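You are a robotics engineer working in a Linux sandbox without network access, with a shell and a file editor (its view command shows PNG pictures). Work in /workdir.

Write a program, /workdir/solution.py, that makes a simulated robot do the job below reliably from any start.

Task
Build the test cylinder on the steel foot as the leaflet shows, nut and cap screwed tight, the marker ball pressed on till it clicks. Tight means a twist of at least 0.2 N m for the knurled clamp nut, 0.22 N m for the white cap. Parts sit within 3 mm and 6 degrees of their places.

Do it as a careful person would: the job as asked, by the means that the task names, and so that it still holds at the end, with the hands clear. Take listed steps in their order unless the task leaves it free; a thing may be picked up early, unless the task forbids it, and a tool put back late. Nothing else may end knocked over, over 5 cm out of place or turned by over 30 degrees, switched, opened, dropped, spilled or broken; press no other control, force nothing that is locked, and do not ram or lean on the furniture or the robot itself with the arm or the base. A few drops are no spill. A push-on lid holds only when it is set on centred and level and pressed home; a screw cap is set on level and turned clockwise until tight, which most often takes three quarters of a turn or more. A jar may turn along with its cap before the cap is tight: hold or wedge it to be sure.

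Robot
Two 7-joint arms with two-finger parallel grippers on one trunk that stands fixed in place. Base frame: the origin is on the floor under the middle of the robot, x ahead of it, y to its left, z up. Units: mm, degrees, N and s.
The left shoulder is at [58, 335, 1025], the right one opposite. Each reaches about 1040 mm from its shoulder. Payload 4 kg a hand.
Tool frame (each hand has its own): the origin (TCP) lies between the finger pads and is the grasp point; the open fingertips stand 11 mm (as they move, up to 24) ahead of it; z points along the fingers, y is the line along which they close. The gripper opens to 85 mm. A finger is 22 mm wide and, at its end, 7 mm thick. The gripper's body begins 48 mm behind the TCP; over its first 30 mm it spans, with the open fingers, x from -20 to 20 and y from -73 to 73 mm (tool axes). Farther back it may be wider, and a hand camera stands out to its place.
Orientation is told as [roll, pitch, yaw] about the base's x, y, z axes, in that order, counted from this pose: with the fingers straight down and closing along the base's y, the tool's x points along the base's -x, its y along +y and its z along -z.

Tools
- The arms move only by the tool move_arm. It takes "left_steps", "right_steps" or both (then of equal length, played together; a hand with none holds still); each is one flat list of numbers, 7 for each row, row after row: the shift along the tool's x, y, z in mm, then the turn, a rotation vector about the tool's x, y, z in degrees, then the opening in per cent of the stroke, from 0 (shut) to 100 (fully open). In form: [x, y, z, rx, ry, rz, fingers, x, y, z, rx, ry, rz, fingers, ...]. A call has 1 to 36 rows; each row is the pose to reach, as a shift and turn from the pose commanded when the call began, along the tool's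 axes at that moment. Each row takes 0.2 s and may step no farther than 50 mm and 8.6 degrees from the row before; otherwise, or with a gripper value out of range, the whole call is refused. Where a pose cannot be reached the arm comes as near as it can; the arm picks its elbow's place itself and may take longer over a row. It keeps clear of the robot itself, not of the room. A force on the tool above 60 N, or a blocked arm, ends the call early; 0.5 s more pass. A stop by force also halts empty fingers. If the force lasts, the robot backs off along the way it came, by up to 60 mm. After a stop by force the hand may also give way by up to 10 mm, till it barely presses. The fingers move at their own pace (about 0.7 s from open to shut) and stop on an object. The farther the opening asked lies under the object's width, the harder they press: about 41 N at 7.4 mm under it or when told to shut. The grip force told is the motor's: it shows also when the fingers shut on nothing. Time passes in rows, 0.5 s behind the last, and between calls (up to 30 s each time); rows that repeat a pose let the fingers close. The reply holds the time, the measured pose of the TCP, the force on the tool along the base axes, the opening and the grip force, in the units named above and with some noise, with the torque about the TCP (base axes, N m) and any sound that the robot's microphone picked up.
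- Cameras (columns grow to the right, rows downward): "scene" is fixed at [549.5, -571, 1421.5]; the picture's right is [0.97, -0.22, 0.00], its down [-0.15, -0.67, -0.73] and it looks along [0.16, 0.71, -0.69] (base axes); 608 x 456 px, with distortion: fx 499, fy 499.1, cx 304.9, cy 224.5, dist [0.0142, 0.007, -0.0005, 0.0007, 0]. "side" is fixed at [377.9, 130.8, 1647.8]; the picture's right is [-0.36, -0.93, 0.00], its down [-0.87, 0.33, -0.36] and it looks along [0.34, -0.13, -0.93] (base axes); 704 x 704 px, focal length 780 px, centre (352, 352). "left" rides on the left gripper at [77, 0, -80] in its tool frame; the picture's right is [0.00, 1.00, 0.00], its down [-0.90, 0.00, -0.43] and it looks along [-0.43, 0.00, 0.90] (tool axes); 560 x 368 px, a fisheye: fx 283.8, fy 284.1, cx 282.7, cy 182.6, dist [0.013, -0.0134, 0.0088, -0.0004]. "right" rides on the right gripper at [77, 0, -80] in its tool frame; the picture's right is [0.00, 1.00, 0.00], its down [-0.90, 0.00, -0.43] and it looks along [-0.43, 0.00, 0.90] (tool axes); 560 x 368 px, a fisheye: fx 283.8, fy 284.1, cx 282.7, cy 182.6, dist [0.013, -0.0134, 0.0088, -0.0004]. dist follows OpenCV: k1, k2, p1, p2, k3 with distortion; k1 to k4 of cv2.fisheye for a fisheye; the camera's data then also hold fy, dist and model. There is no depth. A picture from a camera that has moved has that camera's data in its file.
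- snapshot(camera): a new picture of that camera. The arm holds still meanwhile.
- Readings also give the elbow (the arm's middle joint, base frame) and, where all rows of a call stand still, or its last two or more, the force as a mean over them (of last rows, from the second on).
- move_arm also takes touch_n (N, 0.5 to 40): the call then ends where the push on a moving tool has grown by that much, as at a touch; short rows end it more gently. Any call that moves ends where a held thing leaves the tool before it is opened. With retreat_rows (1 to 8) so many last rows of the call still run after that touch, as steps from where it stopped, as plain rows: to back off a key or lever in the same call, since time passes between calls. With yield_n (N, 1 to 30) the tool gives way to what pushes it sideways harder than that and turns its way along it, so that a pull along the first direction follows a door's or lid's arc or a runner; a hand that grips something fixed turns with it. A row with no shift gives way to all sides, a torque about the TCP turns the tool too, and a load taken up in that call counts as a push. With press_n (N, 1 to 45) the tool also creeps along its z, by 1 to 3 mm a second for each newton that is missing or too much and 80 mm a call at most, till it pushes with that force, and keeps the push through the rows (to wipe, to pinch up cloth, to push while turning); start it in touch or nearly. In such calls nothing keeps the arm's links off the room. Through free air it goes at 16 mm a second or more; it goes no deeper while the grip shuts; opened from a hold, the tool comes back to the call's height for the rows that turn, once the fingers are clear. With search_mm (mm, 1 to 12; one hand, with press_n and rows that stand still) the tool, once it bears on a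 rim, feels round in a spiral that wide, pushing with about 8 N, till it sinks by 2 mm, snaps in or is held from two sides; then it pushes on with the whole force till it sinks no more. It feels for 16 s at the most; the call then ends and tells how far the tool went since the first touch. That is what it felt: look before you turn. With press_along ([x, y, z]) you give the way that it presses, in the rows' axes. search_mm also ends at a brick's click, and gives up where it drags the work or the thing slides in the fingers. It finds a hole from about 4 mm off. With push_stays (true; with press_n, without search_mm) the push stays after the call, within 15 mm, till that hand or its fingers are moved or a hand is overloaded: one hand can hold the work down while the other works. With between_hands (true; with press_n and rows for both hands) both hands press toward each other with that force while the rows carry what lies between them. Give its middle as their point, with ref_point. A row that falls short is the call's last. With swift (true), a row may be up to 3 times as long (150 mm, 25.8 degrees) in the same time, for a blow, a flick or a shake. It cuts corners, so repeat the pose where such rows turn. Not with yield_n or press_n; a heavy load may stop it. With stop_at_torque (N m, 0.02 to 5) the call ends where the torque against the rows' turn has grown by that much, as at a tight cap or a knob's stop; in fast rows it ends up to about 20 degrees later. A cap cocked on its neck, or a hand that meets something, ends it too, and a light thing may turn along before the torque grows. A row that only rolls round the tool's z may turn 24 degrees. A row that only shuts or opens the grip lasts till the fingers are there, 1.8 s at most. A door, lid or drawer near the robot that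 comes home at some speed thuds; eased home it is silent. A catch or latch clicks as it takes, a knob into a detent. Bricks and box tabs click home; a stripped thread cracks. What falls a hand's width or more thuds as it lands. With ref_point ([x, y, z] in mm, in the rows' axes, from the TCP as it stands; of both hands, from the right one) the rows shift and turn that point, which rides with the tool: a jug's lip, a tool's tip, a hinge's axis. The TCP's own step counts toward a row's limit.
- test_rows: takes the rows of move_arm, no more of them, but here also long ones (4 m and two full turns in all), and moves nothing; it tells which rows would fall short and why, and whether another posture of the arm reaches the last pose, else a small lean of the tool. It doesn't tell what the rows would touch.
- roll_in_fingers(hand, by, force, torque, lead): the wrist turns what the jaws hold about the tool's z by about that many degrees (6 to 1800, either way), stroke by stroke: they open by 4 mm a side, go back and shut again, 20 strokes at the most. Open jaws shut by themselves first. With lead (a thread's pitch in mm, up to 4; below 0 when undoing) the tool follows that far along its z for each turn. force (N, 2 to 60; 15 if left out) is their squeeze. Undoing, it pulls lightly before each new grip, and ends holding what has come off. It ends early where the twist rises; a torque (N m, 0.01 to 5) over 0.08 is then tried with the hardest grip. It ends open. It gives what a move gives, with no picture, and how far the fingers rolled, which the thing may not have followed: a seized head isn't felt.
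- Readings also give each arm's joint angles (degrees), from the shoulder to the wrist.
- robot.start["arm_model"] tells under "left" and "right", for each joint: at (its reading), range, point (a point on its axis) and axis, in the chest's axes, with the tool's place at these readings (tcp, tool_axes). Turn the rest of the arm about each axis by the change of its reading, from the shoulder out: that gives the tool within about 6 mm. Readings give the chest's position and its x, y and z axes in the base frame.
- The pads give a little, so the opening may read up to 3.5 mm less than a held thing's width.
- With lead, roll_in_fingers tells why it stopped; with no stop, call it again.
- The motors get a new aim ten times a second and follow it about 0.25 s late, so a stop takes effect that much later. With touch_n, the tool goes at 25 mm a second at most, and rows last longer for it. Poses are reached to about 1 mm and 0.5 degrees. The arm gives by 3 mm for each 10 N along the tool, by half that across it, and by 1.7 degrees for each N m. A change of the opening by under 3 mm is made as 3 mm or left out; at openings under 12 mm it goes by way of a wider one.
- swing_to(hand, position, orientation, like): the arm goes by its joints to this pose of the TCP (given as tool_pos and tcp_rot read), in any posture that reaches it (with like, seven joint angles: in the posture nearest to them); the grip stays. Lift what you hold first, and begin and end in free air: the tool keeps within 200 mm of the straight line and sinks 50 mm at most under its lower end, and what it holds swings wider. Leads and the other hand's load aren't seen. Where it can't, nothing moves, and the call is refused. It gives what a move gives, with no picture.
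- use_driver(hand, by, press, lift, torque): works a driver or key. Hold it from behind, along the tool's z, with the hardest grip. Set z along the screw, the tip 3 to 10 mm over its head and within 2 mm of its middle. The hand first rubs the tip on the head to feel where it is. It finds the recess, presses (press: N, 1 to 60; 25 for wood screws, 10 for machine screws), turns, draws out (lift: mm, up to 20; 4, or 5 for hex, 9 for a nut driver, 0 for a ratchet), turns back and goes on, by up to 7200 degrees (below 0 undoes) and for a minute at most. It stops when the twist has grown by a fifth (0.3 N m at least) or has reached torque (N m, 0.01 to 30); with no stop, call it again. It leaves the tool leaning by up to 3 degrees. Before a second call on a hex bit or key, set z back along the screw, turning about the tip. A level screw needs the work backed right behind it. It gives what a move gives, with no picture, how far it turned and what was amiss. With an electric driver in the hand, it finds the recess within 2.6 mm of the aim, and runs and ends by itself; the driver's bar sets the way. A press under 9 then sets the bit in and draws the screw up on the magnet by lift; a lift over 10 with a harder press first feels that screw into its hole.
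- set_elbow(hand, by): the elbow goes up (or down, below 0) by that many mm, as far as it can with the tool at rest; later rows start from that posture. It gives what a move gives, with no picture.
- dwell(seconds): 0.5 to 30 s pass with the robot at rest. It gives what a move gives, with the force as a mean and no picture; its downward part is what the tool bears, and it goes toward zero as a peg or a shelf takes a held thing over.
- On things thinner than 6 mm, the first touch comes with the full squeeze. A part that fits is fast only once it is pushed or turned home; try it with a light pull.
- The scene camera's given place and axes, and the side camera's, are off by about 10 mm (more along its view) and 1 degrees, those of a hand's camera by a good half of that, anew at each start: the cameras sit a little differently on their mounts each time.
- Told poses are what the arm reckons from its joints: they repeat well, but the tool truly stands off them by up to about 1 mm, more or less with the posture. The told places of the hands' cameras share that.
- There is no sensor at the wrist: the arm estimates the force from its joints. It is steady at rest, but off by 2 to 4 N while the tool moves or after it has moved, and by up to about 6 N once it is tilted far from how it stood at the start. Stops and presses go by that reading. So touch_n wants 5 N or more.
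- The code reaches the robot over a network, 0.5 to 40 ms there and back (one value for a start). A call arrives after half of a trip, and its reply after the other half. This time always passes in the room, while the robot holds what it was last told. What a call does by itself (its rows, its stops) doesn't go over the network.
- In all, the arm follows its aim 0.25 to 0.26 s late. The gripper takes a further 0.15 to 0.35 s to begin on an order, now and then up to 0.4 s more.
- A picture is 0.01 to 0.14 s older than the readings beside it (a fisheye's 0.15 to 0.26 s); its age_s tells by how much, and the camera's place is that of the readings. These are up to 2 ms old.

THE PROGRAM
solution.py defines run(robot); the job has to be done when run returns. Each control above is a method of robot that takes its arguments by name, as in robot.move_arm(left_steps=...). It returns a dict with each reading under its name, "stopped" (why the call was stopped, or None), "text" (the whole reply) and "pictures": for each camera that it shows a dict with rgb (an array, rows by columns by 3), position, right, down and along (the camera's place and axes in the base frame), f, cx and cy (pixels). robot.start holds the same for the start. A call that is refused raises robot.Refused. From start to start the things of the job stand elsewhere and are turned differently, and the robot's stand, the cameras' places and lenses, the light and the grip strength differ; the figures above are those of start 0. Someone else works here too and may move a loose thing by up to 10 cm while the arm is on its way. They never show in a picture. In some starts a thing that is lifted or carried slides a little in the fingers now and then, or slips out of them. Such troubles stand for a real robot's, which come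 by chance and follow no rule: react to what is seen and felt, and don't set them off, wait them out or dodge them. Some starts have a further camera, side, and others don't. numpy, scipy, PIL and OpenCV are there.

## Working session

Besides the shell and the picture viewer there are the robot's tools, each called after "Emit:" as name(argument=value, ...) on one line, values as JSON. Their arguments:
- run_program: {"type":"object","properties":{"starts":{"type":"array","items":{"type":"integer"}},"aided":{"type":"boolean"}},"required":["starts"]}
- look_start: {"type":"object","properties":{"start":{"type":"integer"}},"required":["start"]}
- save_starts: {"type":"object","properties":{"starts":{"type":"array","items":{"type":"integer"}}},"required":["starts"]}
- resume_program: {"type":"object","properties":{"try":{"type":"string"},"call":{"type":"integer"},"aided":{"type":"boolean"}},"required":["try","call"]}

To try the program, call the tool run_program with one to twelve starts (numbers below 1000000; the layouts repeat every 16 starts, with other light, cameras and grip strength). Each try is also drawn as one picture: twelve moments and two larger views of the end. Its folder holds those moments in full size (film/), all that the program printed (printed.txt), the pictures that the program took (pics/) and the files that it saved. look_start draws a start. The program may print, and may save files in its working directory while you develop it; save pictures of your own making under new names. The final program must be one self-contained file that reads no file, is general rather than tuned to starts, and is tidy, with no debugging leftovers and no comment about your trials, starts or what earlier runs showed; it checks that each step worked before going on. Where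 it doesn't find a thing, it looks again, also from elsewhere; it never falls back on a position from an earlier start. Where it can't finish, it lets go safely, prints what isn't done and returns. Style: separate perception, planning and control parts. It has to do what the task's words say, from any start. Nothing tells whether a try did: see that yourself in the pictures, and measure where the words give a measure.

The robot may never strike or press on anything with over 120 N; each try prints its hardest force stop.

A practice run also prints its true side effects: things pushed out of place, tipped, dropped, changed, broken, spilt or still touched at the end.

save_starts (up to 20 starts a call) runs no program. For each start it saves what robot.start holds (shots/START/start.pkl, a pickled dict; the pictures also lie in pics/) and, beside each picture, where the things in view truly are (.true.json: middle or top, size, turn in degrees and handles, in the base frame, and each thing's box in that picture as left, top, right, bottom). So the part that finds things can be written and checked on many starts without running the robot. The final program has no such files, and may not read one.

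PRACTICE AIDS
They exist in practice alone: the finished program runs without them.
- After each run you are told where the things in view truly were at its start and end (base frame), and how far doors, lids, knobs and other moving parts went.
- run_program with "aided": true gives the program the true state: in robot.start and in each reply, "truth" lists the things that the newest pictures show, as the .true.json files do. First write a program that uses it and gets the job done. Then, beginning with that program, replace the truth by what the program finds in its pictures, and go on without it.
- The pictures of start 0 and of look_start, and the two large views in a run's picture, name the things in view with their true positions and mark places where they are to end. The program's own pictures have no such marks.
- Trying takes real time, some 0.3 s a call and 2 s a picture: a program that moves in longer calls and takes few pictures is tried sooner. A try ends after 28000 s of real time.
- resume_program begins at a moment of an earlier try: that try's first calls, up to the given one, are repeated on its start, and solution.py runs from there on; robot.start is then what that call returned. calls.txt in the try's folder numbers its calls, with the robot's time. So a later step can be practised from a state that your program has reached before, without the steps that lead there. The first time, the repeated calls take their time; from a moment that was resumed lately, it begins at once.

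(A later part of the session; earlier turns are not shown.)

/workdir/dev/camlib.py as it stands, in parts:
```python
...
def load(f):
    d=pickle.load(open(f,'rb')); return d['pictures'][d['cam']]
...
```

View /tmp/a.png

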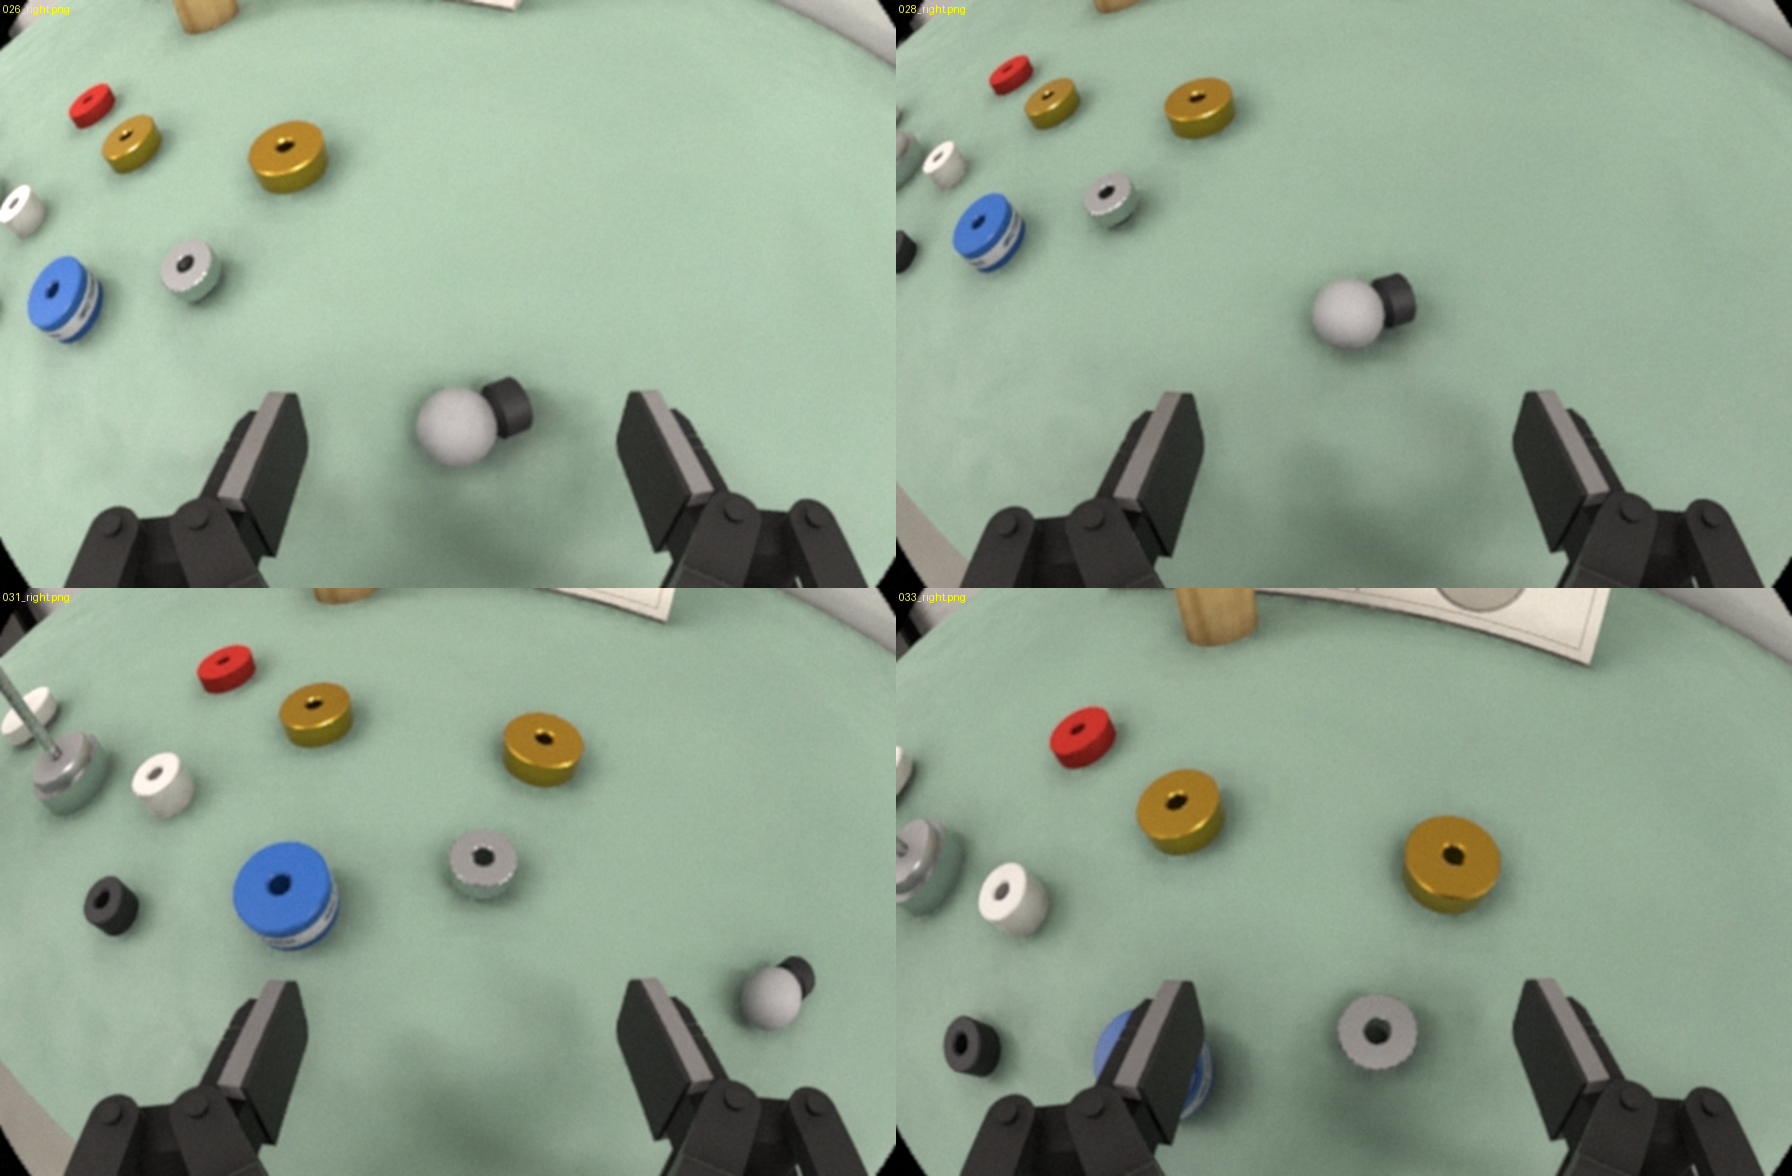

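View /tmp/b.png

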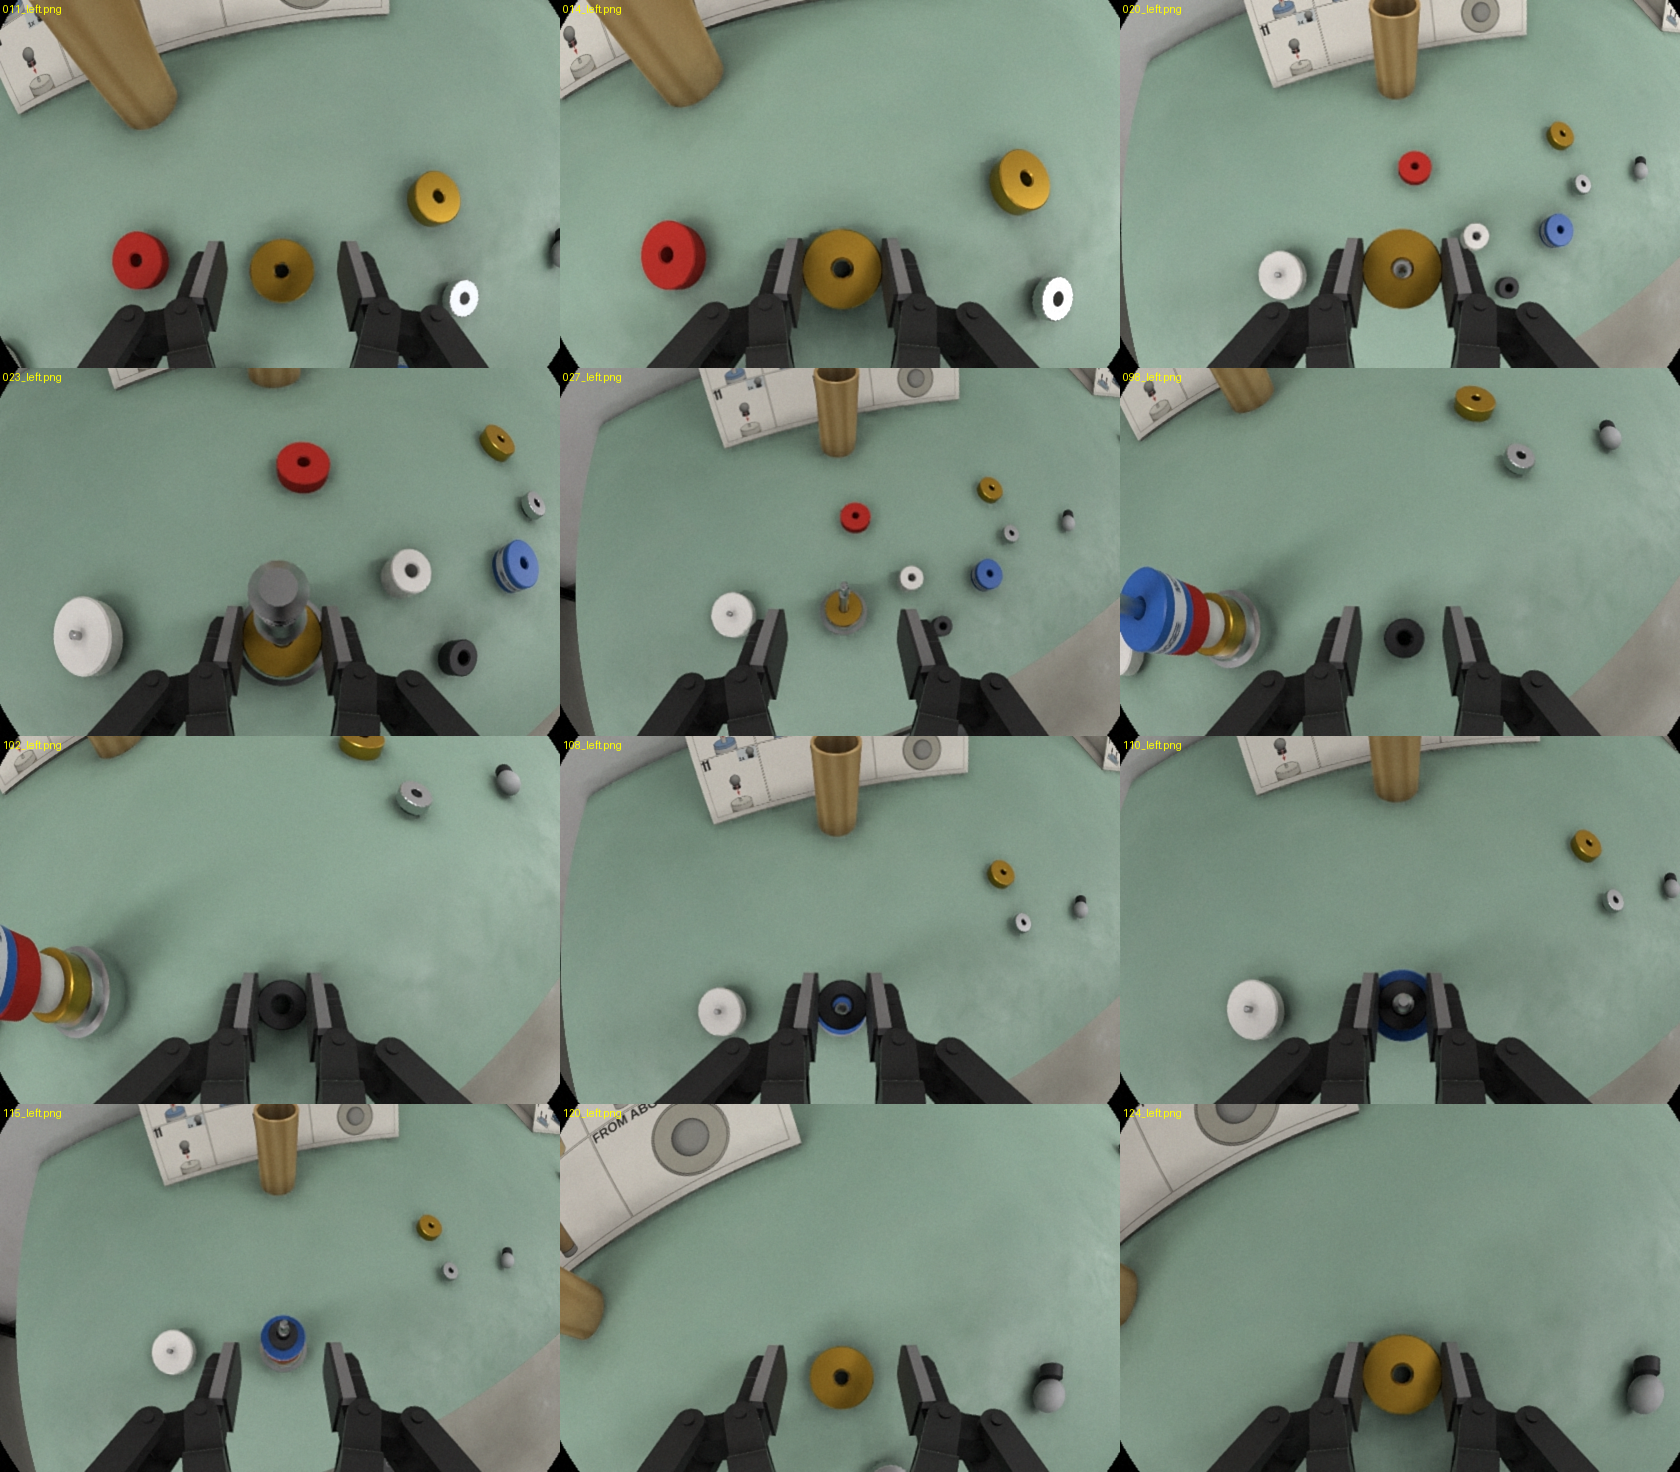

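```bash
cd /workdir; python3 - <<'E'
import pickle,glob,cv2,numpy as np
ims=[]
for d,ns in [('006_start0',[7,8,9,11,13,15,16,19,23]),('007_start0',[1,2,4,18,19,20,21,32,33])]:
    for n in ns:
        r=pickle.load(open(f'/workdir/runs/{d}/v{n:03d}.pkl','rb')); im=r['pictures'][r['cam']]['rgb'][...,::-1].copy()
        cv2.putText(im,f'{d[:3]}/{n}',(4,14),0,.5,(0,255,255)); ims.append(im)
cv2.imwrite('/tmp/a.png',np.vstack([np.hstack(ims[i:i+3]) for i in range(0,18,3)]))
E
```

```text
(no output)
```

View /tmp/a.png

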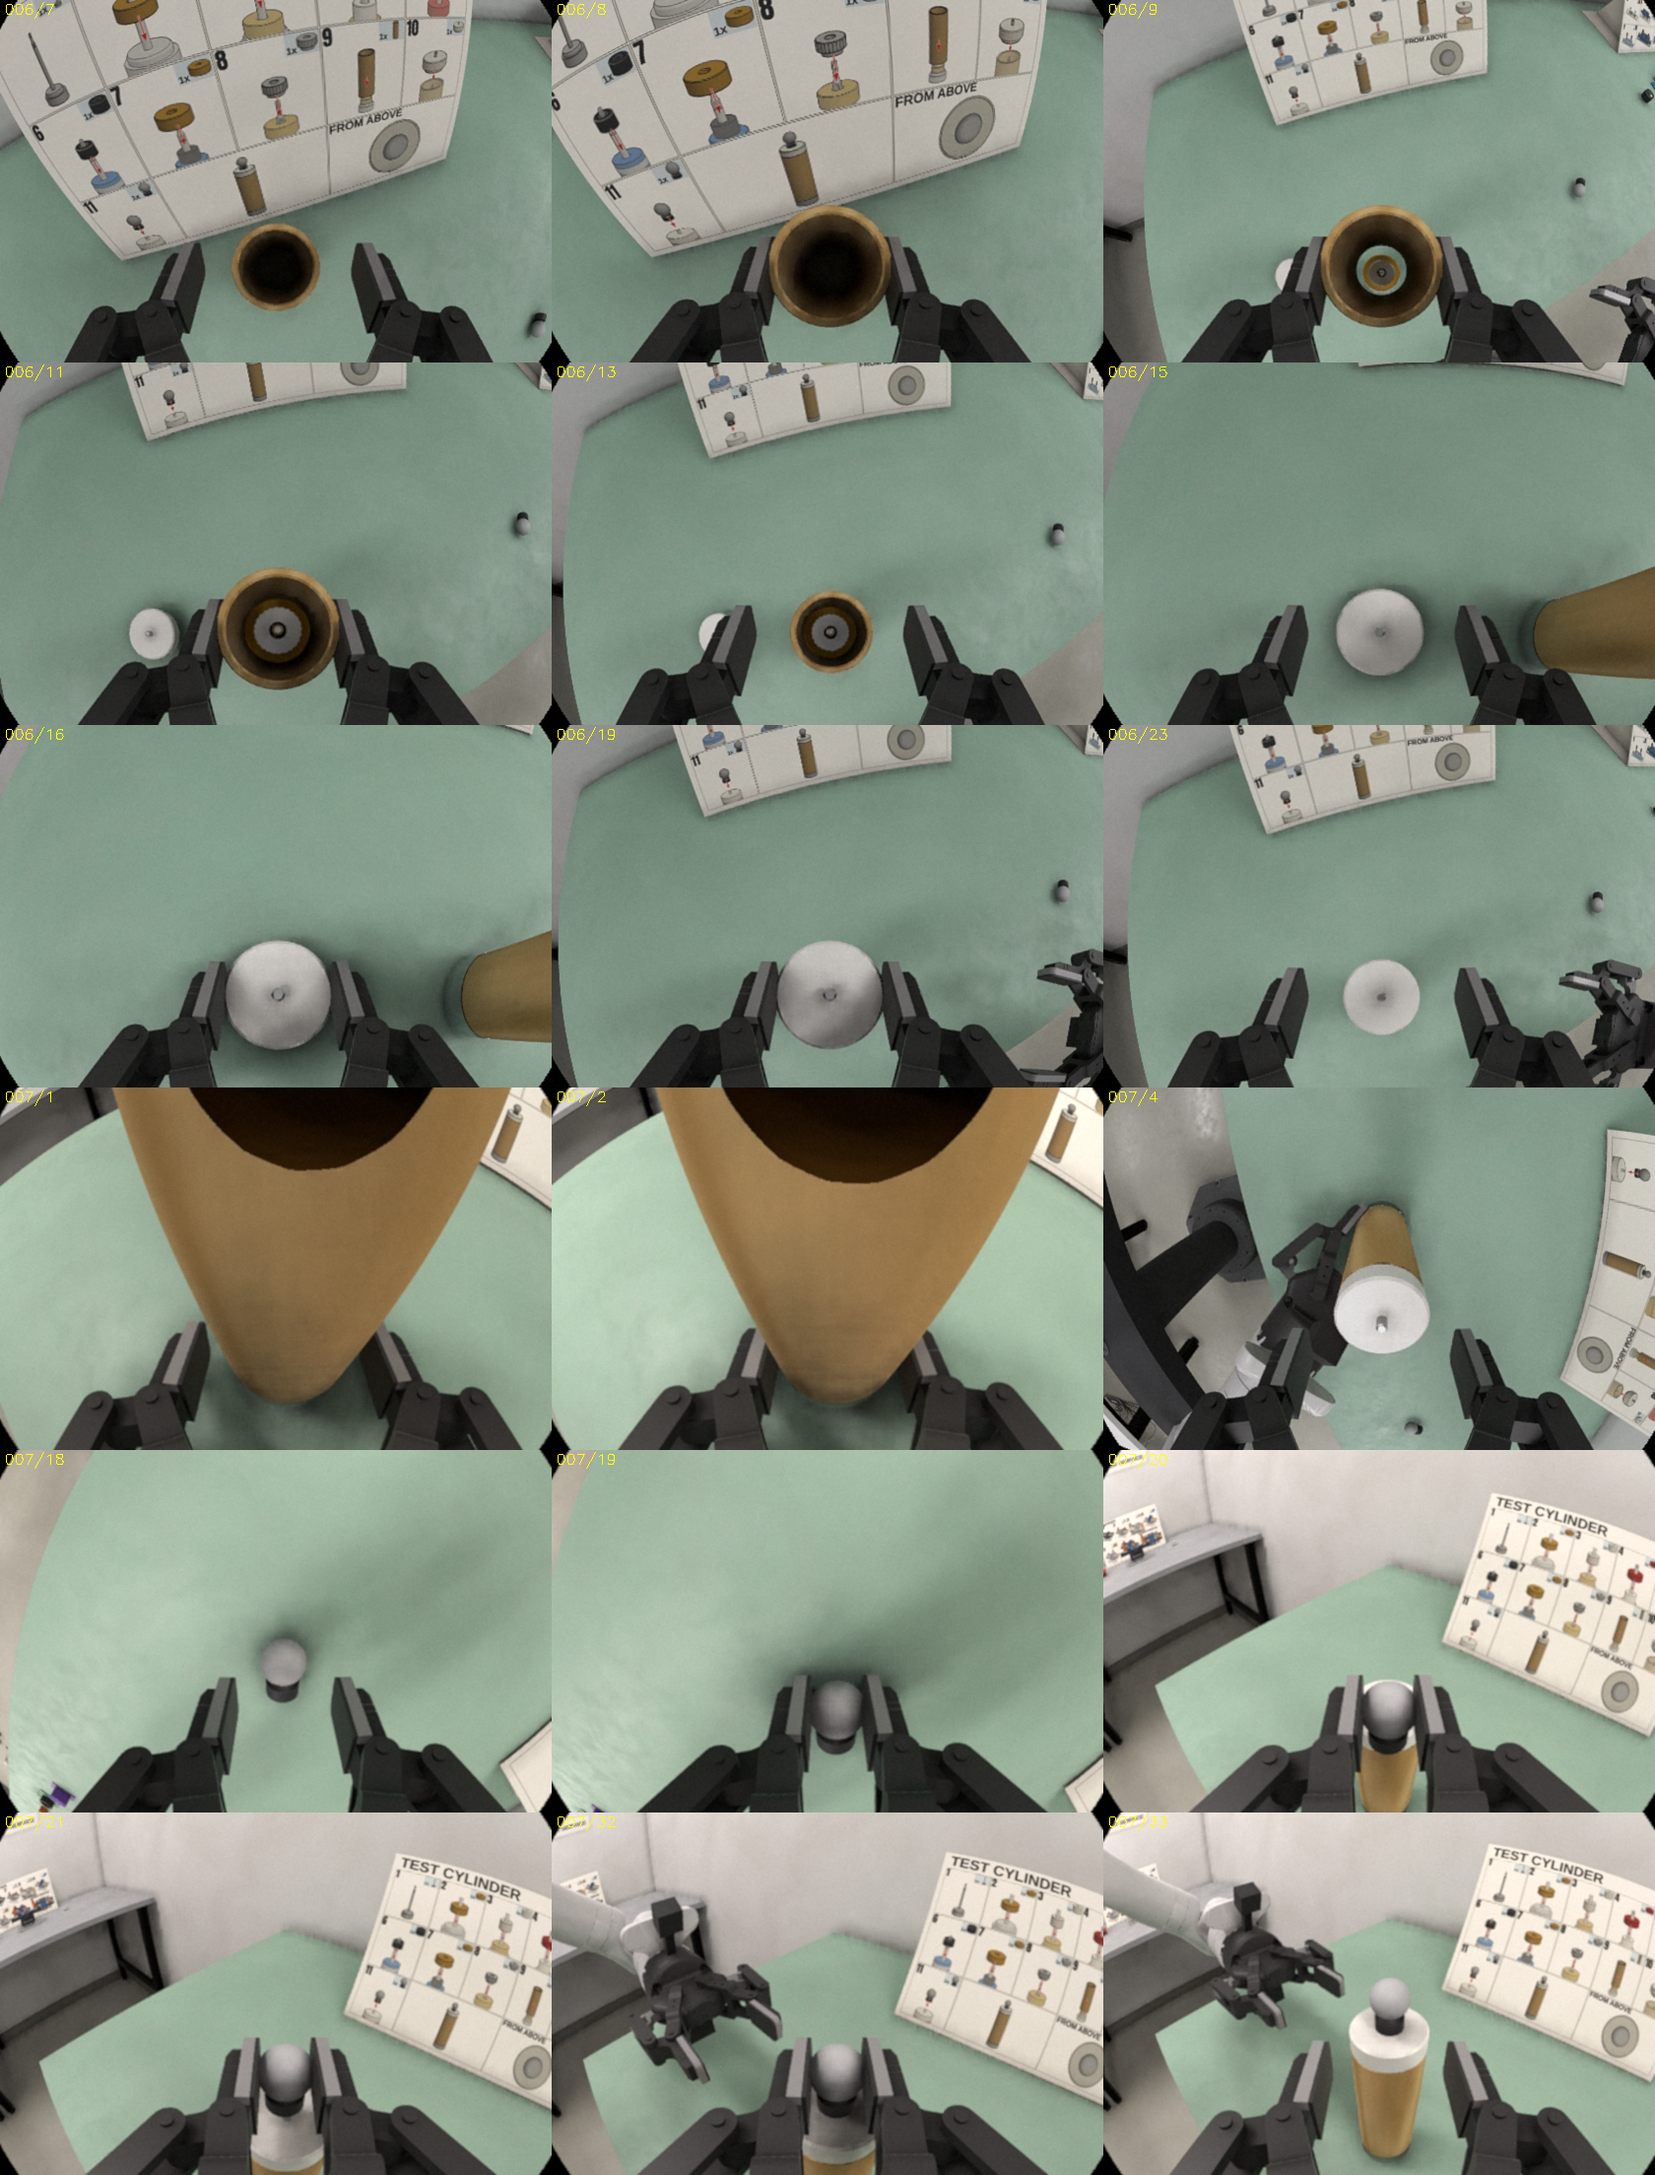

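```bash
cd /workdir; grep -E "^(free|shut |turn|open |twist|\[|[0-9])" runs/006_start0/printed.txt | cut -c1-330 | head -14; echo; grep -E "^(turn|shut \(|open \(|twist|   TRUTH white)" runs/007_start0/printed.txt | cut -c1-200 | head -48; echo; grep -E "time_s|rolled|stopped|Stopped|strokes|TRUTH kn" runs/004_start0/printed.txt | cut -c1-260|head -30; grep -E "^(turned|shut|back)" runs/005_start0/printed.txt | sed -E 's/ p \[.*\] F/ F/' | cut -c1-220
```

```text
free (0.12, -0.22, -110.6, -81.4)
shut (0.14, 0.06, -110.4, -81.5)
turn (0.47, -0.27, -133.8, -60.6) ["left joints allow a turn about the tool's z of: [260.0, -130.0]"]
turn (0.56, -0.3, -157.8, -38.9) ["left joints allow a turn about the tool's z of: [240.0, -160.0]"]
turn (0.43, -0.26, 178.1, -17.4) ["left joints allow a turn about the tool's z of: [220.0, -180.0]"]
open (0.13, -0.02, 177.6, -17.0)
['fingers rolled: 1.0', 'strokes: 2', 'stopped: the twist at the wrist rose to the torque asked for'] the twist at the wrist rose to the torque asked for (0.13, -0.08, 166.7, -7.1) 330.6
shut left t 345.3 p [877.9, 82.6, 870.4] rot [0.0, 45.0, 162.2] F [-0.9, 2.1, 2.3] T [-0.31, 0.03, 0.13] w 52.0 gf 40.8 q [15.2, 59.1, -2.8, 59.8, 3.1, 16.2, -0.5] None
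shut left t 366.4 p [674.9, 273.4, 770.9] rot [0.0, 45.0, 169.9] F [-0.6, 2.6, 0.9] T [-0.51, -0.18, 0.07] w 52.0 gf 40.9 q [-1.3, 50.4, -5.3, 115.6, 5.4, -30.5, 3.9] None
[645.61 150.76 989.2 ]
187.70215582847595

turned (0.25, -0.1, 22.2, 113.4) ["left joints allow a turn about the tool's z of: [60.0, -320.0]", 'stops so far: 1'] 75.56083536148071
   TRUTH white cap [649.0, 150.0, 905.0] tilt 0 yaw -171.0 [890.0, 920.0]
twist 0.03
turned (0.12, -0.16, 22.3, 116.1) ["left joints allow a turn about the tool's z of: [60.0, -320.0]", 'stops so far: 1'] 120.08227133750916
   TRUTH white cap [650.0, 150.0, 904.0] tilt 0 yaw -51.0 [889.0, 919.0]
twist -0.13
turned (0.18, -0.26, 22.3, 116.6) ["left joints allow a turn about the tool's z of: [60.0, -320.0]", 'stops so far: 1'] 170.8722562789917
   TRUTH white cap [650.0, 150.0, 904.0] tilt 0 yaw 69.0 [889.0, 919.0]
twist -0.06
turned (0.38, -0.2, 22.5, 115.1) ["left joints allow a turn about the tool's z of: [60.0, -320.0]", 'stops so far: 1'] 221.87968349456787
   TRUTH white cap [649.0, 150.0, 903.0] tilt 0 yaw -170.0 [888.0, 918.0]
twist 0.06
turned (0.12, -0.11, 22.2, 116.3) ["left joints allow a turn about the tool's z of: [60.0, -320.0]", 'stops so far: 1'] 274.1685400009155
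   TRUTH white cap [650.0, 150.0, 903.0] tilt 0 yaw -50.0 [887.0, 918.0]
twist -0.2
turned (0.41, -0.36, 22.6, 115.8) ["left joints allow a turn about the tool's z of: [60.0, -320.0]", 'stops so far: 1'] 326.76197934150696
   TRUTH white cap [649.0, 150.0, 902.0] tilt 0 yaw 70.0 [887.0, 917.0]
twist 0.009999999999999953
turned (0.94, -0.9, 23.5, 115.0) ["left joints allow a turn about the tool's z of: [60.0, -320.0]", 'stops so far: 1'] 381.28663325309753
   TRUTH white cap [649.0, 150.0, 902.0] tilt 0 yaw -54.0 [887.0, 917.0]
twist 0.6799999999999999
shut (0.01, 0.08, -97.6, -72.8)
turn (1.49, -1.44, -110.5, -60.9) ["left joints allow a turn about the tool's z of: [270.0, -120.0]", 'stops so far: 1']
   TRUTH white cap [650.0, 150.0, 902.0] tilt 0 yaw -66.0 [887.0, 917.0]
turn (1.59, -1.52, -125.5, -46.3) ["left joints allow a turn about the tool's z of: [250.0, -140.0]", 'stops so far: 1']
   TRUTH white cap [649.0, 149.0, 902.0] tilt 0 yaw -69.0 [887.0, 917.0]
turn (1.5, -1.54, -140.1, -32.7) ["left joints allow a turn about the tool's z of: [240.0, -150.0]", 'stops so far: 1']
   TRUTH white cap [649.0, 149.0, 902.0] tilt 0 yaw -82.0 [887.0, 917.0]
turn (1.69, -1.55, -155.0, -19.3) ["left joints allow a turn about the tool's z of: [220.0, -170.0]", 'stops so far: 1']
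   TRUTH white cap [649.0, 149.0, 902.0] tilt 0 yaw -96.0 [887.0, 917.0]
turn (1.18, -0.99, -170.7, -4.2) ["left joints allow a turn about the tool's z of: [210.0, -180.0]", 'stops so far: 1']
   TRUTH white cap [648.0, 149.0, 902.0] tilt 0 yaw -112.0 [887.0, 917.0]
open (0.22, 0.04, -172.7, -2.5)
   TRUTH white cap [647.0, 149.0, 902.0] tilt 0 yaw -110.0 [887.0, 917.0]
   TRUTH white cap [647.0, 149.0, 902.0] tilt 0 yaw -110.0 [887.0, 917.0]
   TRUTH white cap [647.0, 149.0, 902.0] tilt 0 yaw -110.0 [887.0, 917.0]
   TRUTH white cap [647.0, 150.0, 902.0] tilt 0 yaw -110.0 [887.0, 917.0]
   TRUTH white cap [647.0, 150.0, 902.0] tilt 0 yaw -110.0 [887.0, 917.0]
   TRUTH white cap [647.0, 150.0, 902.0] tilt 0 yaw -110.0 [887.0, 917.0]
   TRUTH white cap [647.0, 149.0, 902.0] tilt 0 yaw -110.0 [887.0, 917.0]

roll_in_fingers 142.16 pics [] time_s: 271.1
fingers rolled: 720.0
strokes: 6
   TRUTH knurled clamp nut [649.0, 149.0, 877.0] tilt 0 yaw -132.0 [870.0, 885.0]
roll_in_fingers 148.49 pics [] time_s: 333.2
fingers rolled: 720.0
strokes: 6
   TRUTH knurled clamp nut [650.0, 148.0, 875.0] tilt 0 yaw -133.0 [867.0, 882.0]
roll_in_fingers 151.7 pics [] time_s: 384.1
fingers rolled: 720.0
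strokes: 5
   TRUTH knurled clamp nut [650.0, 149.0, 872.0] tilt 0 yaw -133.0 [865.0, 880.0]
roll_in_fingers 129.35 pics [] time_s: 443.2
fingers rolled: 720.0
strokes: 5
   TRUTH knurled clamp nut [647.0, 151.0, 872.0] tilt 0 yaw -132.0 [865.0, 880.0]
shut left t 187.0 F [0.1, -0.6, 0.4] T [-0.33, 0.17, 0.32] w 25.6 gf 18.5 q [39.5, 56.9, 58.1, 60.0, -45.8, 83.7, -139.1] None
turned left t 192.2 F [-1.0, 0.1, -0.1] T [-0.56, 0.03, 0.2] w 25.6 gf 18.2 q [-4.5, 60.7, -60.3, 57.2, 49.5, 84.4, 120.1] None
back left t 198.0 F [-1.0, -1.2, -0.5] T [0.01, -0.07, 0.14] w 34.0 gf 0.0 q [40.3, 57.9, 61.0, 60.1, -48.1, 84.7, -98.1] None
shut left t 199.1 F [-1.4, -2.2, -0.5] T [-0.05, -0.01, 0.34] w 25.6 gf 19.7 q [40.2, 57.8, 60.8, 60.2, -48.0, 84.7, -98.1] None
turned left t 204.3 F [-1.1, -0.4, -1.1] T [-0.24, -0.07, 0.24] w 25.6 gf 19.1 q [-6.6, 66.3, -74.5, 57.0, 61.9, 90.8, 155.2] None
back left t 211.1 F [0.3, -0.1, 0.5] T [-0.16, 0.04, 0.26] w 34.0 gf 0.0 q [40.6, 58.3, 62.0, 60.5, -49.0, 84.9, -92.7] None
shut left t 212.2 F [-1.4, 0.6, 0.4] T [0.05, 0.36, 0.07] w 26.0 gf 19.5 q [40.4, 58.4, 61.9, 60.0, -48.9, 85.2, -92.9] None
turned left t 213.2 F [-1.6, 0.4, 0.4] T [-0.24, 0.02, 0.07] w 26.0 gf 19.0 q [37.2, 55.0, 50.7, 59.6, -39.7, 81.2, -80.3] stopped in row 2 (left hand): the torque grew by the amount asked; the commanded pose is now the 
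back left t 216.2 F [-1.1, 1.1, -1.6] T [-0.21, -0.07, 0.23] w 34.0 gf 0.0 q [40.7, 58.9, 63.0, 59.8, -49.7, 85.8, -145.7] None
shut left t 217.3 F [-1.6, -0.5, -1.4] T [-0.3, -0.15, 0.34] w 26.0 gf 18.9 q [40.7, 58.8, 63.0, 59.9, -49.7, 85.8, -145.6] None
turned left t 222.6 F [-1.6, -0.4, 0.3] T [-0.29, -0.09, 0.32] w 26.0 gf 19.1 q [-4.7, 61.7, -62.6, 57.3, 51.9, 85.3, 110.6] None
back left t 228.1 F [-0.5, 0.7, 0.2] T [-0.27, 0.07, 0.34] w 34.8 gf 0.1 q [40.8, 59.2, 63.6, 59.9, -50.3, 86.0, -96.0] None
shut left t 229.2 F [-1.3, 0.8, 0.1] T [-0.35, -0.05, 0.26] w 25.6 gf 19.2 q [40.8, 59.1, 63.5, 60.0, -50.1, 85.9, -96.0] None
turned left t 234.3 F [-1.4, -0.8, 0.8] T [-0.22, 0.16, 0.22] w 25.6 gf 19.3 q [-6.6, 67.6, -76.7, 56.6, 63.9, 92.1, 156.1] None
back left t 240.6 F [-0.4, 1.0, -0.5] T [-0.26, -0.06, 0.14] w 34.8 gf 0.1 q [40.7, 58.9, 62.8, 60.1, -49.8, 85.3, -91.9] None
shut left t 241.9 F [-1.3, 0.8, -0.5] T [-0.19, 0.03, 0.36] w 26.0 gf 19.8 q [40.7, 58.9, 62.7, 60.2, -49.6, 85.3, -91.9] None
turned left t 247.1 F [-1.3, 1.5, 0.4] T [-0.48, 0.11, 0.17] w 26.0 gf 19.5 q [-6.7, 67.9, -77.3, 57.2, 64.9, 92.2, 159.6] None
back left t 253.4 F [1.2, 0.5, -0.8] T [-0.21, 0.23, 0.36] w 34.0 gf 0.1 q [40.8, 59.0, 63.0, 60.4, -49.9, 85.3, -91.7] None
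shut left t 254.7 F [-1.4, 0.9, -0.3] T [-0.1, 0.11, 0.32] w 26.0 gf 19.4 q [40.6, 59.1, 62.8, 59.9, -49.7, 85.6, -91.8] None
turned left t 262.5 F [-2.8, 0.5, -0.2] T [-0.07, -0.14, 0.33] w 26.0 gf 19.7 q [2.7, 53.8, -35.5, 57.6, 28.8, 76.6, 175.6] None
back left t 269.6 F [0.7, 1.1, -0.6] T [-0.35, 0.23, 0.37] w 34.0 gf 0.0 q [40.1, 57.8, 59.4, 60.5, -47.0, 83.5, -108.7] None
shut left t 270.8 F [0.1, 0.3, -0.2] T [-0.14, 0.29, 0.41] w 25.6 gf 19.3 q [40.0, 57.7, 59.3, 60.7, -46.8, 83.4, -108.5] None
turned left t 278.3 F [-1.0, 0.9, -0.9] T [-0.37, -0.07, 0.33] w 26.0 gf 20.4 q [14.0, 49.6, -6.6, 58.3, 5.3, 72.8, 172.6] None
back left t 286.0 F [-1.3, 0.9, -2.0] T [-0.17, -0.15, 0.22] w 34.0 gf 0.0 q [41.0, 59.3, 63.4, 60.4, -50.2, 85.3, -119.5] None
back left t 289.4 F [-1.1, 0.5, -1.6] T [-0.18, -0.37, 0.3] w 34.0 gf 0.0 q [40.8, 59.3, 62.8, 60.0, -49.7, 85.3, -175.8] None
```

```bash
cd /workdir; grep -E "^(step|press|\[)" runs/004_start0/printed.txt | cut -c1-150 | head -42; grep -A1 -E "^press" runs/007_start0/printed.txt | cut -c1-260; grep -rh -i -A6 "test_rows" runs/00[2-7]*/printed.txt | head -20; tail -3 runs/007_start0/calls.txt
```

```text
step [0. 0. 0.] 1 0 err [ 0.  -0.5 -0.2] rot [-0.05 -0.11 -0.07] F [1.3, 0.3, -0.7] T [-0.2, 0.1, -0.08] 169.8
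step [0. 0. 0.] 1 0 err [ 0.  -0.5 -0.1] rot [-0.05 -0.11 -0.07] F [1.4, 0.4, -0.6] T [-0.21, 0.11, -0.09] 170.5
step [0. 0. 0.] 1 0 err [ 0.  -0.5 -0.1] rot [-0.05 -0.11 -0.07] F [1.4, 0.5, -0.7] T [-0.22, 0.1, -0.09] 171.3
step [0. 0. 0.] 1 10 err [ 0.  -0.5 -0.1] rot [-0.05 -0.11 -0.07] F [1.3, 0.4, -0.6] T [-0.21, 0.1, -0.1] 174.0
step [0.3 0.  0. ] 1 0 err [-0.3 -0.5 -0.1] rot [-0.05 -0.11 -0.07] F [1.3, 0.5, -0.6] T [-0.21, 0.1, -0.1] 174.8
step [0.3 0.  0. ] 1 0 err [-0.6 -0.5 -0.1] rot [-0.05 -0.11 -0.07] F [1.3, 0.4, -0.6] T [-0.21, 0.09, -0.09] 175.5
step [0.3 0.  0. ] 1 0 err [-0.9 -0.5 -0.1] rot [-0.05 -0.11 -0.07] F [1.3, 0.4, -0.6] T [-0.21, 0.1, -0.09] 176.2
step [0.3 0.  0. ] 1 0 err [-0.5 -0.8  0.1] rot [-0.05 -0.11 -0.07] F [1.7, 0.9, 0.1] T [-0.23, 0.25, -0.11] 176.9
step [0.3 0.  0. ] 1 0 err [-0.9 -0.8  0.1] rot [-0.05 -0.11 -0.07] F [1.6, 1.0, 0.1] T [-0.23, 0.24, -0.12] 177.7
step [-0.3  0.   0. ] 1 0 err [-0.6 -0.8  0.1] rot [-0.05 -0.11 -0.07] F [1.7, 0.9, 0.2] T [-0.23, 0.25, -0.12] 178.4
step [-0.3  0.   0. ] 1 0 err [-0.3 -0.8  0.1] rot [-0.05 -0.11 -0.07] F [1.6, 0.9, 0.1] T [-0.21, 0.24, -0.11] 179.2
step [-0.3  0.   0. ] 1 0 err [-0.9 -0.7 -0.1] rot [-0.05 -0.11 -0.07] F [1.8, 0.9, 0.9] T [-0.2, 0.26, -0.15] 179.9
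step [-0.3  0.   0. ] 1 0 err [-0.5 -0.6  0. ] rot [-0.05 -0.11 -0.07] F [1.8, 0.9, 0.9] T [-0.19, 0.26, -0.16] 180.6
step [-0.3  0.   0. ] 1 0 err [-0.2 -0.6 -0.1] rot [-0.05 -0.11 -0.07] F [1.8, 0.9, 0.9] T [-0.2, 0.26, -0.14] 181.4
step [0. 1. 0.] 1 0 err [-1.1 -0.3 -0.1] rot [-0.05 -0.11 -0.07] F [1.6, 0.0, 0.9] T [-0.15, 0.32, -0.08] 182.1
step [0. 1. 0.] 1 0 err [-1.  -1.4  0. ] rot [-0.05 -0.11 -0.07] F [1.6, -0.1, 0.9] T [-0.14, 0.32, -0.07] 182.8
step [0. 1. 0.] 1 0 err [-1.  -1.4  0.3] rot [-0.05 -0.11 -0.07] F [1.9, 0.4, 1.1] T [-0.2, 0.37, -0.17] 183.6
step [ 0. -1.  0.] 1 0 err [-1.  -0.4  0.3] rot [-0.05 -0.11 -0.07] F [2.0, 0.3, 1.1] T [-0.2, 0.37, -0.15] 184.3
step [ 0. -1.  0.] 1 0 err [-1.1 -0.7  0. ] rot [-0.05 -0.11 -0.07] F [1.4, 0.5, 1.7] T [-0.21, 0.38, -0.15] 185.0
step [ 0. -1.  0.] 1 0 err [-0.3 -0.7  0.1] rot [-0.05 -0.11 -0.07] F [1.5, 0.8, 1.1] T [-0.22, 0.34, -0.2] 185.8
step [ 0.  0. -5.] 2 0 err [-0.3 -0.7  0.2] rot [-0.05 -0.11 -0.07] F [0.3, 0.5, -0.3] T [-0.19, 0.01, -0.21] 186.7
step [ 0.  0. -5.] 2 0 err [-0.5 -0.8 -0.2] rot [-0.05 -0.11 -0.07] F [1.0, -0.3, 1.4] T [-0.07, 0.26, -0.1] 187.6
step [ 0.  0. -5.] 2 0 err [-0.4 -0.7  0. ] rot [-0.05 -0.11  0.03] F [1.3, 0.7, 0.7] T [-0.15, 0.31, -0.11] 188.6
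step [ 0.  0. -5.] 2 0 err [-0.5 -1.1  0.3] rot [-0.05 -0.11 -0.07] F [1.5, -0.7, 1.4] T [-0.08, 0.45, -0.04] 189.5
step [ 0.  0. 20.] 2 0 err [-0.9 -1.1 -0.4] rot [-0.14 -0.02 -0.04] F [1.5, 0.9, -0.2] T [-0.14, 0.33, -0.15] 190.4
step [ 0.  0. 20.] 2 0 err [-0.5 -0.5  0.4] rot [-0.05 -0.11 -0.07] F [1.3, 0.8, -0.4] T [-0.19, 0.08, -0.27] 191.4
step [ 0.  0. -5.] 2 0 err [-0.5 -0.6 -0.1] rot [-0.07 -0.01 -0.07] F [1.8, -0.2, 0.8] T [0.02, 0.31, -0.01] 192.3
step [ 0.  0. -5.] 2 0 err [-0.4 -0.6 -0.4] rot [-0.  -0.  -0.1] F [1.0, 0.9, -0.1] T [-0.15, 0.24, -0.1] 193.2
step [ 0.  0. -5.] 2 0 err [-0.3 -0.6  0. ] rot [-0.05 -0.11 -0.07] F [0.9, 0.5, 1.2] T [-0.11, 0.2, -0.09] 194.2
step [ 0.  0. -5.] 2 0 err [-0.9 -0.3  0.1] rot [-0.05 -0.11 -0.07] F [2.2, 0.5, 1.4] T [-0.1, 0.45, -0.14] 195.1
step [0. 0. 0.] 1 5 err [-0.8 -0.3  0.3] rot [-0.05 -0.11 -0.07] F [2.2, 0.4, 1.6] T [-0.09, 0.46, -0.13] 196.9
step [30.  0.  0.] 2 0 err [-0.8 -0.8 -0.2] rot [-0.07 -0.01 -0.07] F [0.9, 0.4, 1.1] T [-0.19, 0.24, -0.18] 197.8
step [ 0.  0. -5.] 2 0 err [-0.9 -0.7  0.4] rot [-0.05 -0.11 -0.07] F [1.1, 0.9, 1.0] T [-0.29, 0.31, -0.16] 198.7
step [ 0.  0. -5.] 2 0 err [-0.6 -0.8  0.3] rot [-0.05 -0.11 -0.07] F [1.3, 0.6, 2.1] T [-0.19, 0.5, -0.12] 199.7
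step [-30.   0.   0.] 2 0 err [-0.6 -1.4  0.4] rot [-0.12 -0.12 -0.14] F [2.2, 0.1, 0.8] T [-0.08, 0.4, -0.06] 200.6
step [ 0.  0. -5.] 2 0 err [-1.1 -0.9  0.4] rot [-0.05 -0.11 -0.07] F [2.2, 0.8, 1.1] T [-0.24, 0.36, -0.21] 201.5
step [ 0.  0. -5.] 2 0 err [-0.8 -0.9  0.2] rot [-0.07 -0.01 -0.07] F [1.5, -0.2, 1.8] T [-0.1, 0.39, -0.06] 202.5
press right t 522.0 p [637.2, 141.4, 941.1] rot [-0.3, 82.1, -141.3] F [3.6, -1.7, 2.6] T [-0.13, 0.24, -0.02] w 24.8 gf 40.5 q [6.8, 69.0, -52.9, 106.7, -1.6, -63.9, 49.2] stopped in row 9 (right hand): the force on the tool changed by as much as was asked; t
[647.13 149.36 938.96] ["right joints allow a turn about the tool's z of: [310.0, -300.0]", 'stops so far: 1', "stopped in row 9 (right hand): the force on the tool changed by as much as was asked; the commanded pose now lies on the row's line, as far along as
--
press right t 524.4 p [637.7, 141.4, 935.7] rot [0.8, 82.1, -140.4] F [2.0, -0.5, 2.9] T [-0.09, 0.09, -0.36] w 24.8 gf 40.9 q [7.2, 69.4, -52.2, 106.6, -1.1, -64.5, 48.7] stopped in row 9 (right hand): the force on the tool changed by as much as was asked; th
[647.66 149.33 933.56] ["right joints allow a turn about the tool's z of: [310.0, -300.0]", 'stops so far: 1', "stopped in row 9 (right hand): the force on the tool changed by as much as was asked; the commanded pose now lies on the row's line, as far along as
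--
press right t 526.7 p [637.5, 141.5, 934.3] rot [2.8, 82.5, -138.2] F [4.9, -0.7, 1.4] T [-0.27, 0.23, -0.07] w 24.8 gf 41.2 q [7.4, 69.5, -51.6, 106.6, -0.3, -64.7, 48.2] stopped in row 8 (right hand): the force on the tool changed by as much as was asked; th
[647.44 149.47 932.25] ["right joints allow a turn about the tool's z of: [310.0, -300.0]", 'heard: snap', 'stops so far: 1', "stopped in row 8 (right hand): the force on the tool changed by as much as was asked; the commanded pose now lies on the row's line, 
--
press right t 529.1 p [637.9, 141.7, 933.9] rot [1.9, 83.6, -139.2] F [2.4, -2.8, 19.6] T [-0.04, -0.01, -0.29] w 24.8 gf 40.8 q [7.6, 70.3, -51.2, 106.4, 1.1, -66.2, 47.5] None
[647.88 149.67 932.09] ["right joints allow a turn about the tool's z of: [300.0, -300.0]", 'stops so far: 1']
370 532.4 s snapshot
371 532.4 s snapshot
372 532.4 s snapshot
```

```bash
cd /workdir; python3 - <<'E'
import pickle,glob,cv2,numpy as np
rows=[]
for off in (3,4,5):
    ims=[]
    for k in range(7):
        r=pickle.load(open(f'/workdir/runs/003_start0/v{6*k+off:03d}.pkl','rb')); im=r['pictures'][r['cam']]['rgb'][...,::-1]
        cy=268 if off<5 else 232
        ims.append(cv2.resize(im[cy-28:cy+28,283-28:283+28],(224,224),interpolation=cv2.INTER_CUBIC))
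    rows.append(np.hstack(ims))
cv2.imwrite('/tmp/a.png',np.vstack(rows))
E
grep -E "bottom z|=====|TRUTH steel" runs/003_start0/printed.txt | cut -c1-110
```

```text
===== brass weight (np.float64(18.852577537790644), np.float64(-16.05043226596081), np.float64(19.852577537790
   bottom z [648.94 148.03 766.04]
   TRUTH steel foot [649.0, 148.0, 817.0] tilt 0 yaw 130.0 [740.0, 893.0]
===== white spacer (np.float64(14.977431485883073), np.float64(20.60626061383683), np.float64(19.4774314858830
   bottom z [649.38 147.58 872.1 ]
   TRUTH steel foot [649.0, 148.0, 817.0] tilt 0 yaw 130.0 [740.0, 893.0]
===== red damper (15.0, np.float64(31.196989133949494), np.float64(21.114536763306994))
   bottom z [649.02 147.43 871.17]
   TRUTH steel foot [649.0, 148.0, 817.0] tilt 0 yaw 130.0 [740.0, 893.0]
===== blue logger (20.0, np.float64(-32.99222408726514), np.float64(26.733720311961477))
   bottom z [648.94 147.56 815.1 ]
   TRUTH steel foot [649.0, 148.0, 817.0] tilt 0 yaw 130.0 [740.0, 893.0]
===== black spacer (20.0, np.float64(-28.288029027096833), np.float64(41.77268741319889))
   bottom z [649.21 148.26 835.2 ]
   TRUTH steel foot [649.0, 148.0, 817.0] tilt 0 yaw 130.0 [740.0, 893.0]
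===== brass weight (19.5, np.float64(-27.95030584150014), np.float64(20.911500243326195))
   bottom z [649.48 148.22 849.91]
   TRUTH steel foot [649.0, 148.0, 817.0] tilt 0 yaw 130.0 [740.0, 893.0]
===== knurled clamp nut (20.0, np.float64(-35.52882081577146), np.float64(76.9673571832783))
   bottom z [649.22 149.02 872.27]
   TRUTH steel foot [649.0, 149.0, 817.0] tilt 0 yaw 130.0 [740.0, 893.0]
```

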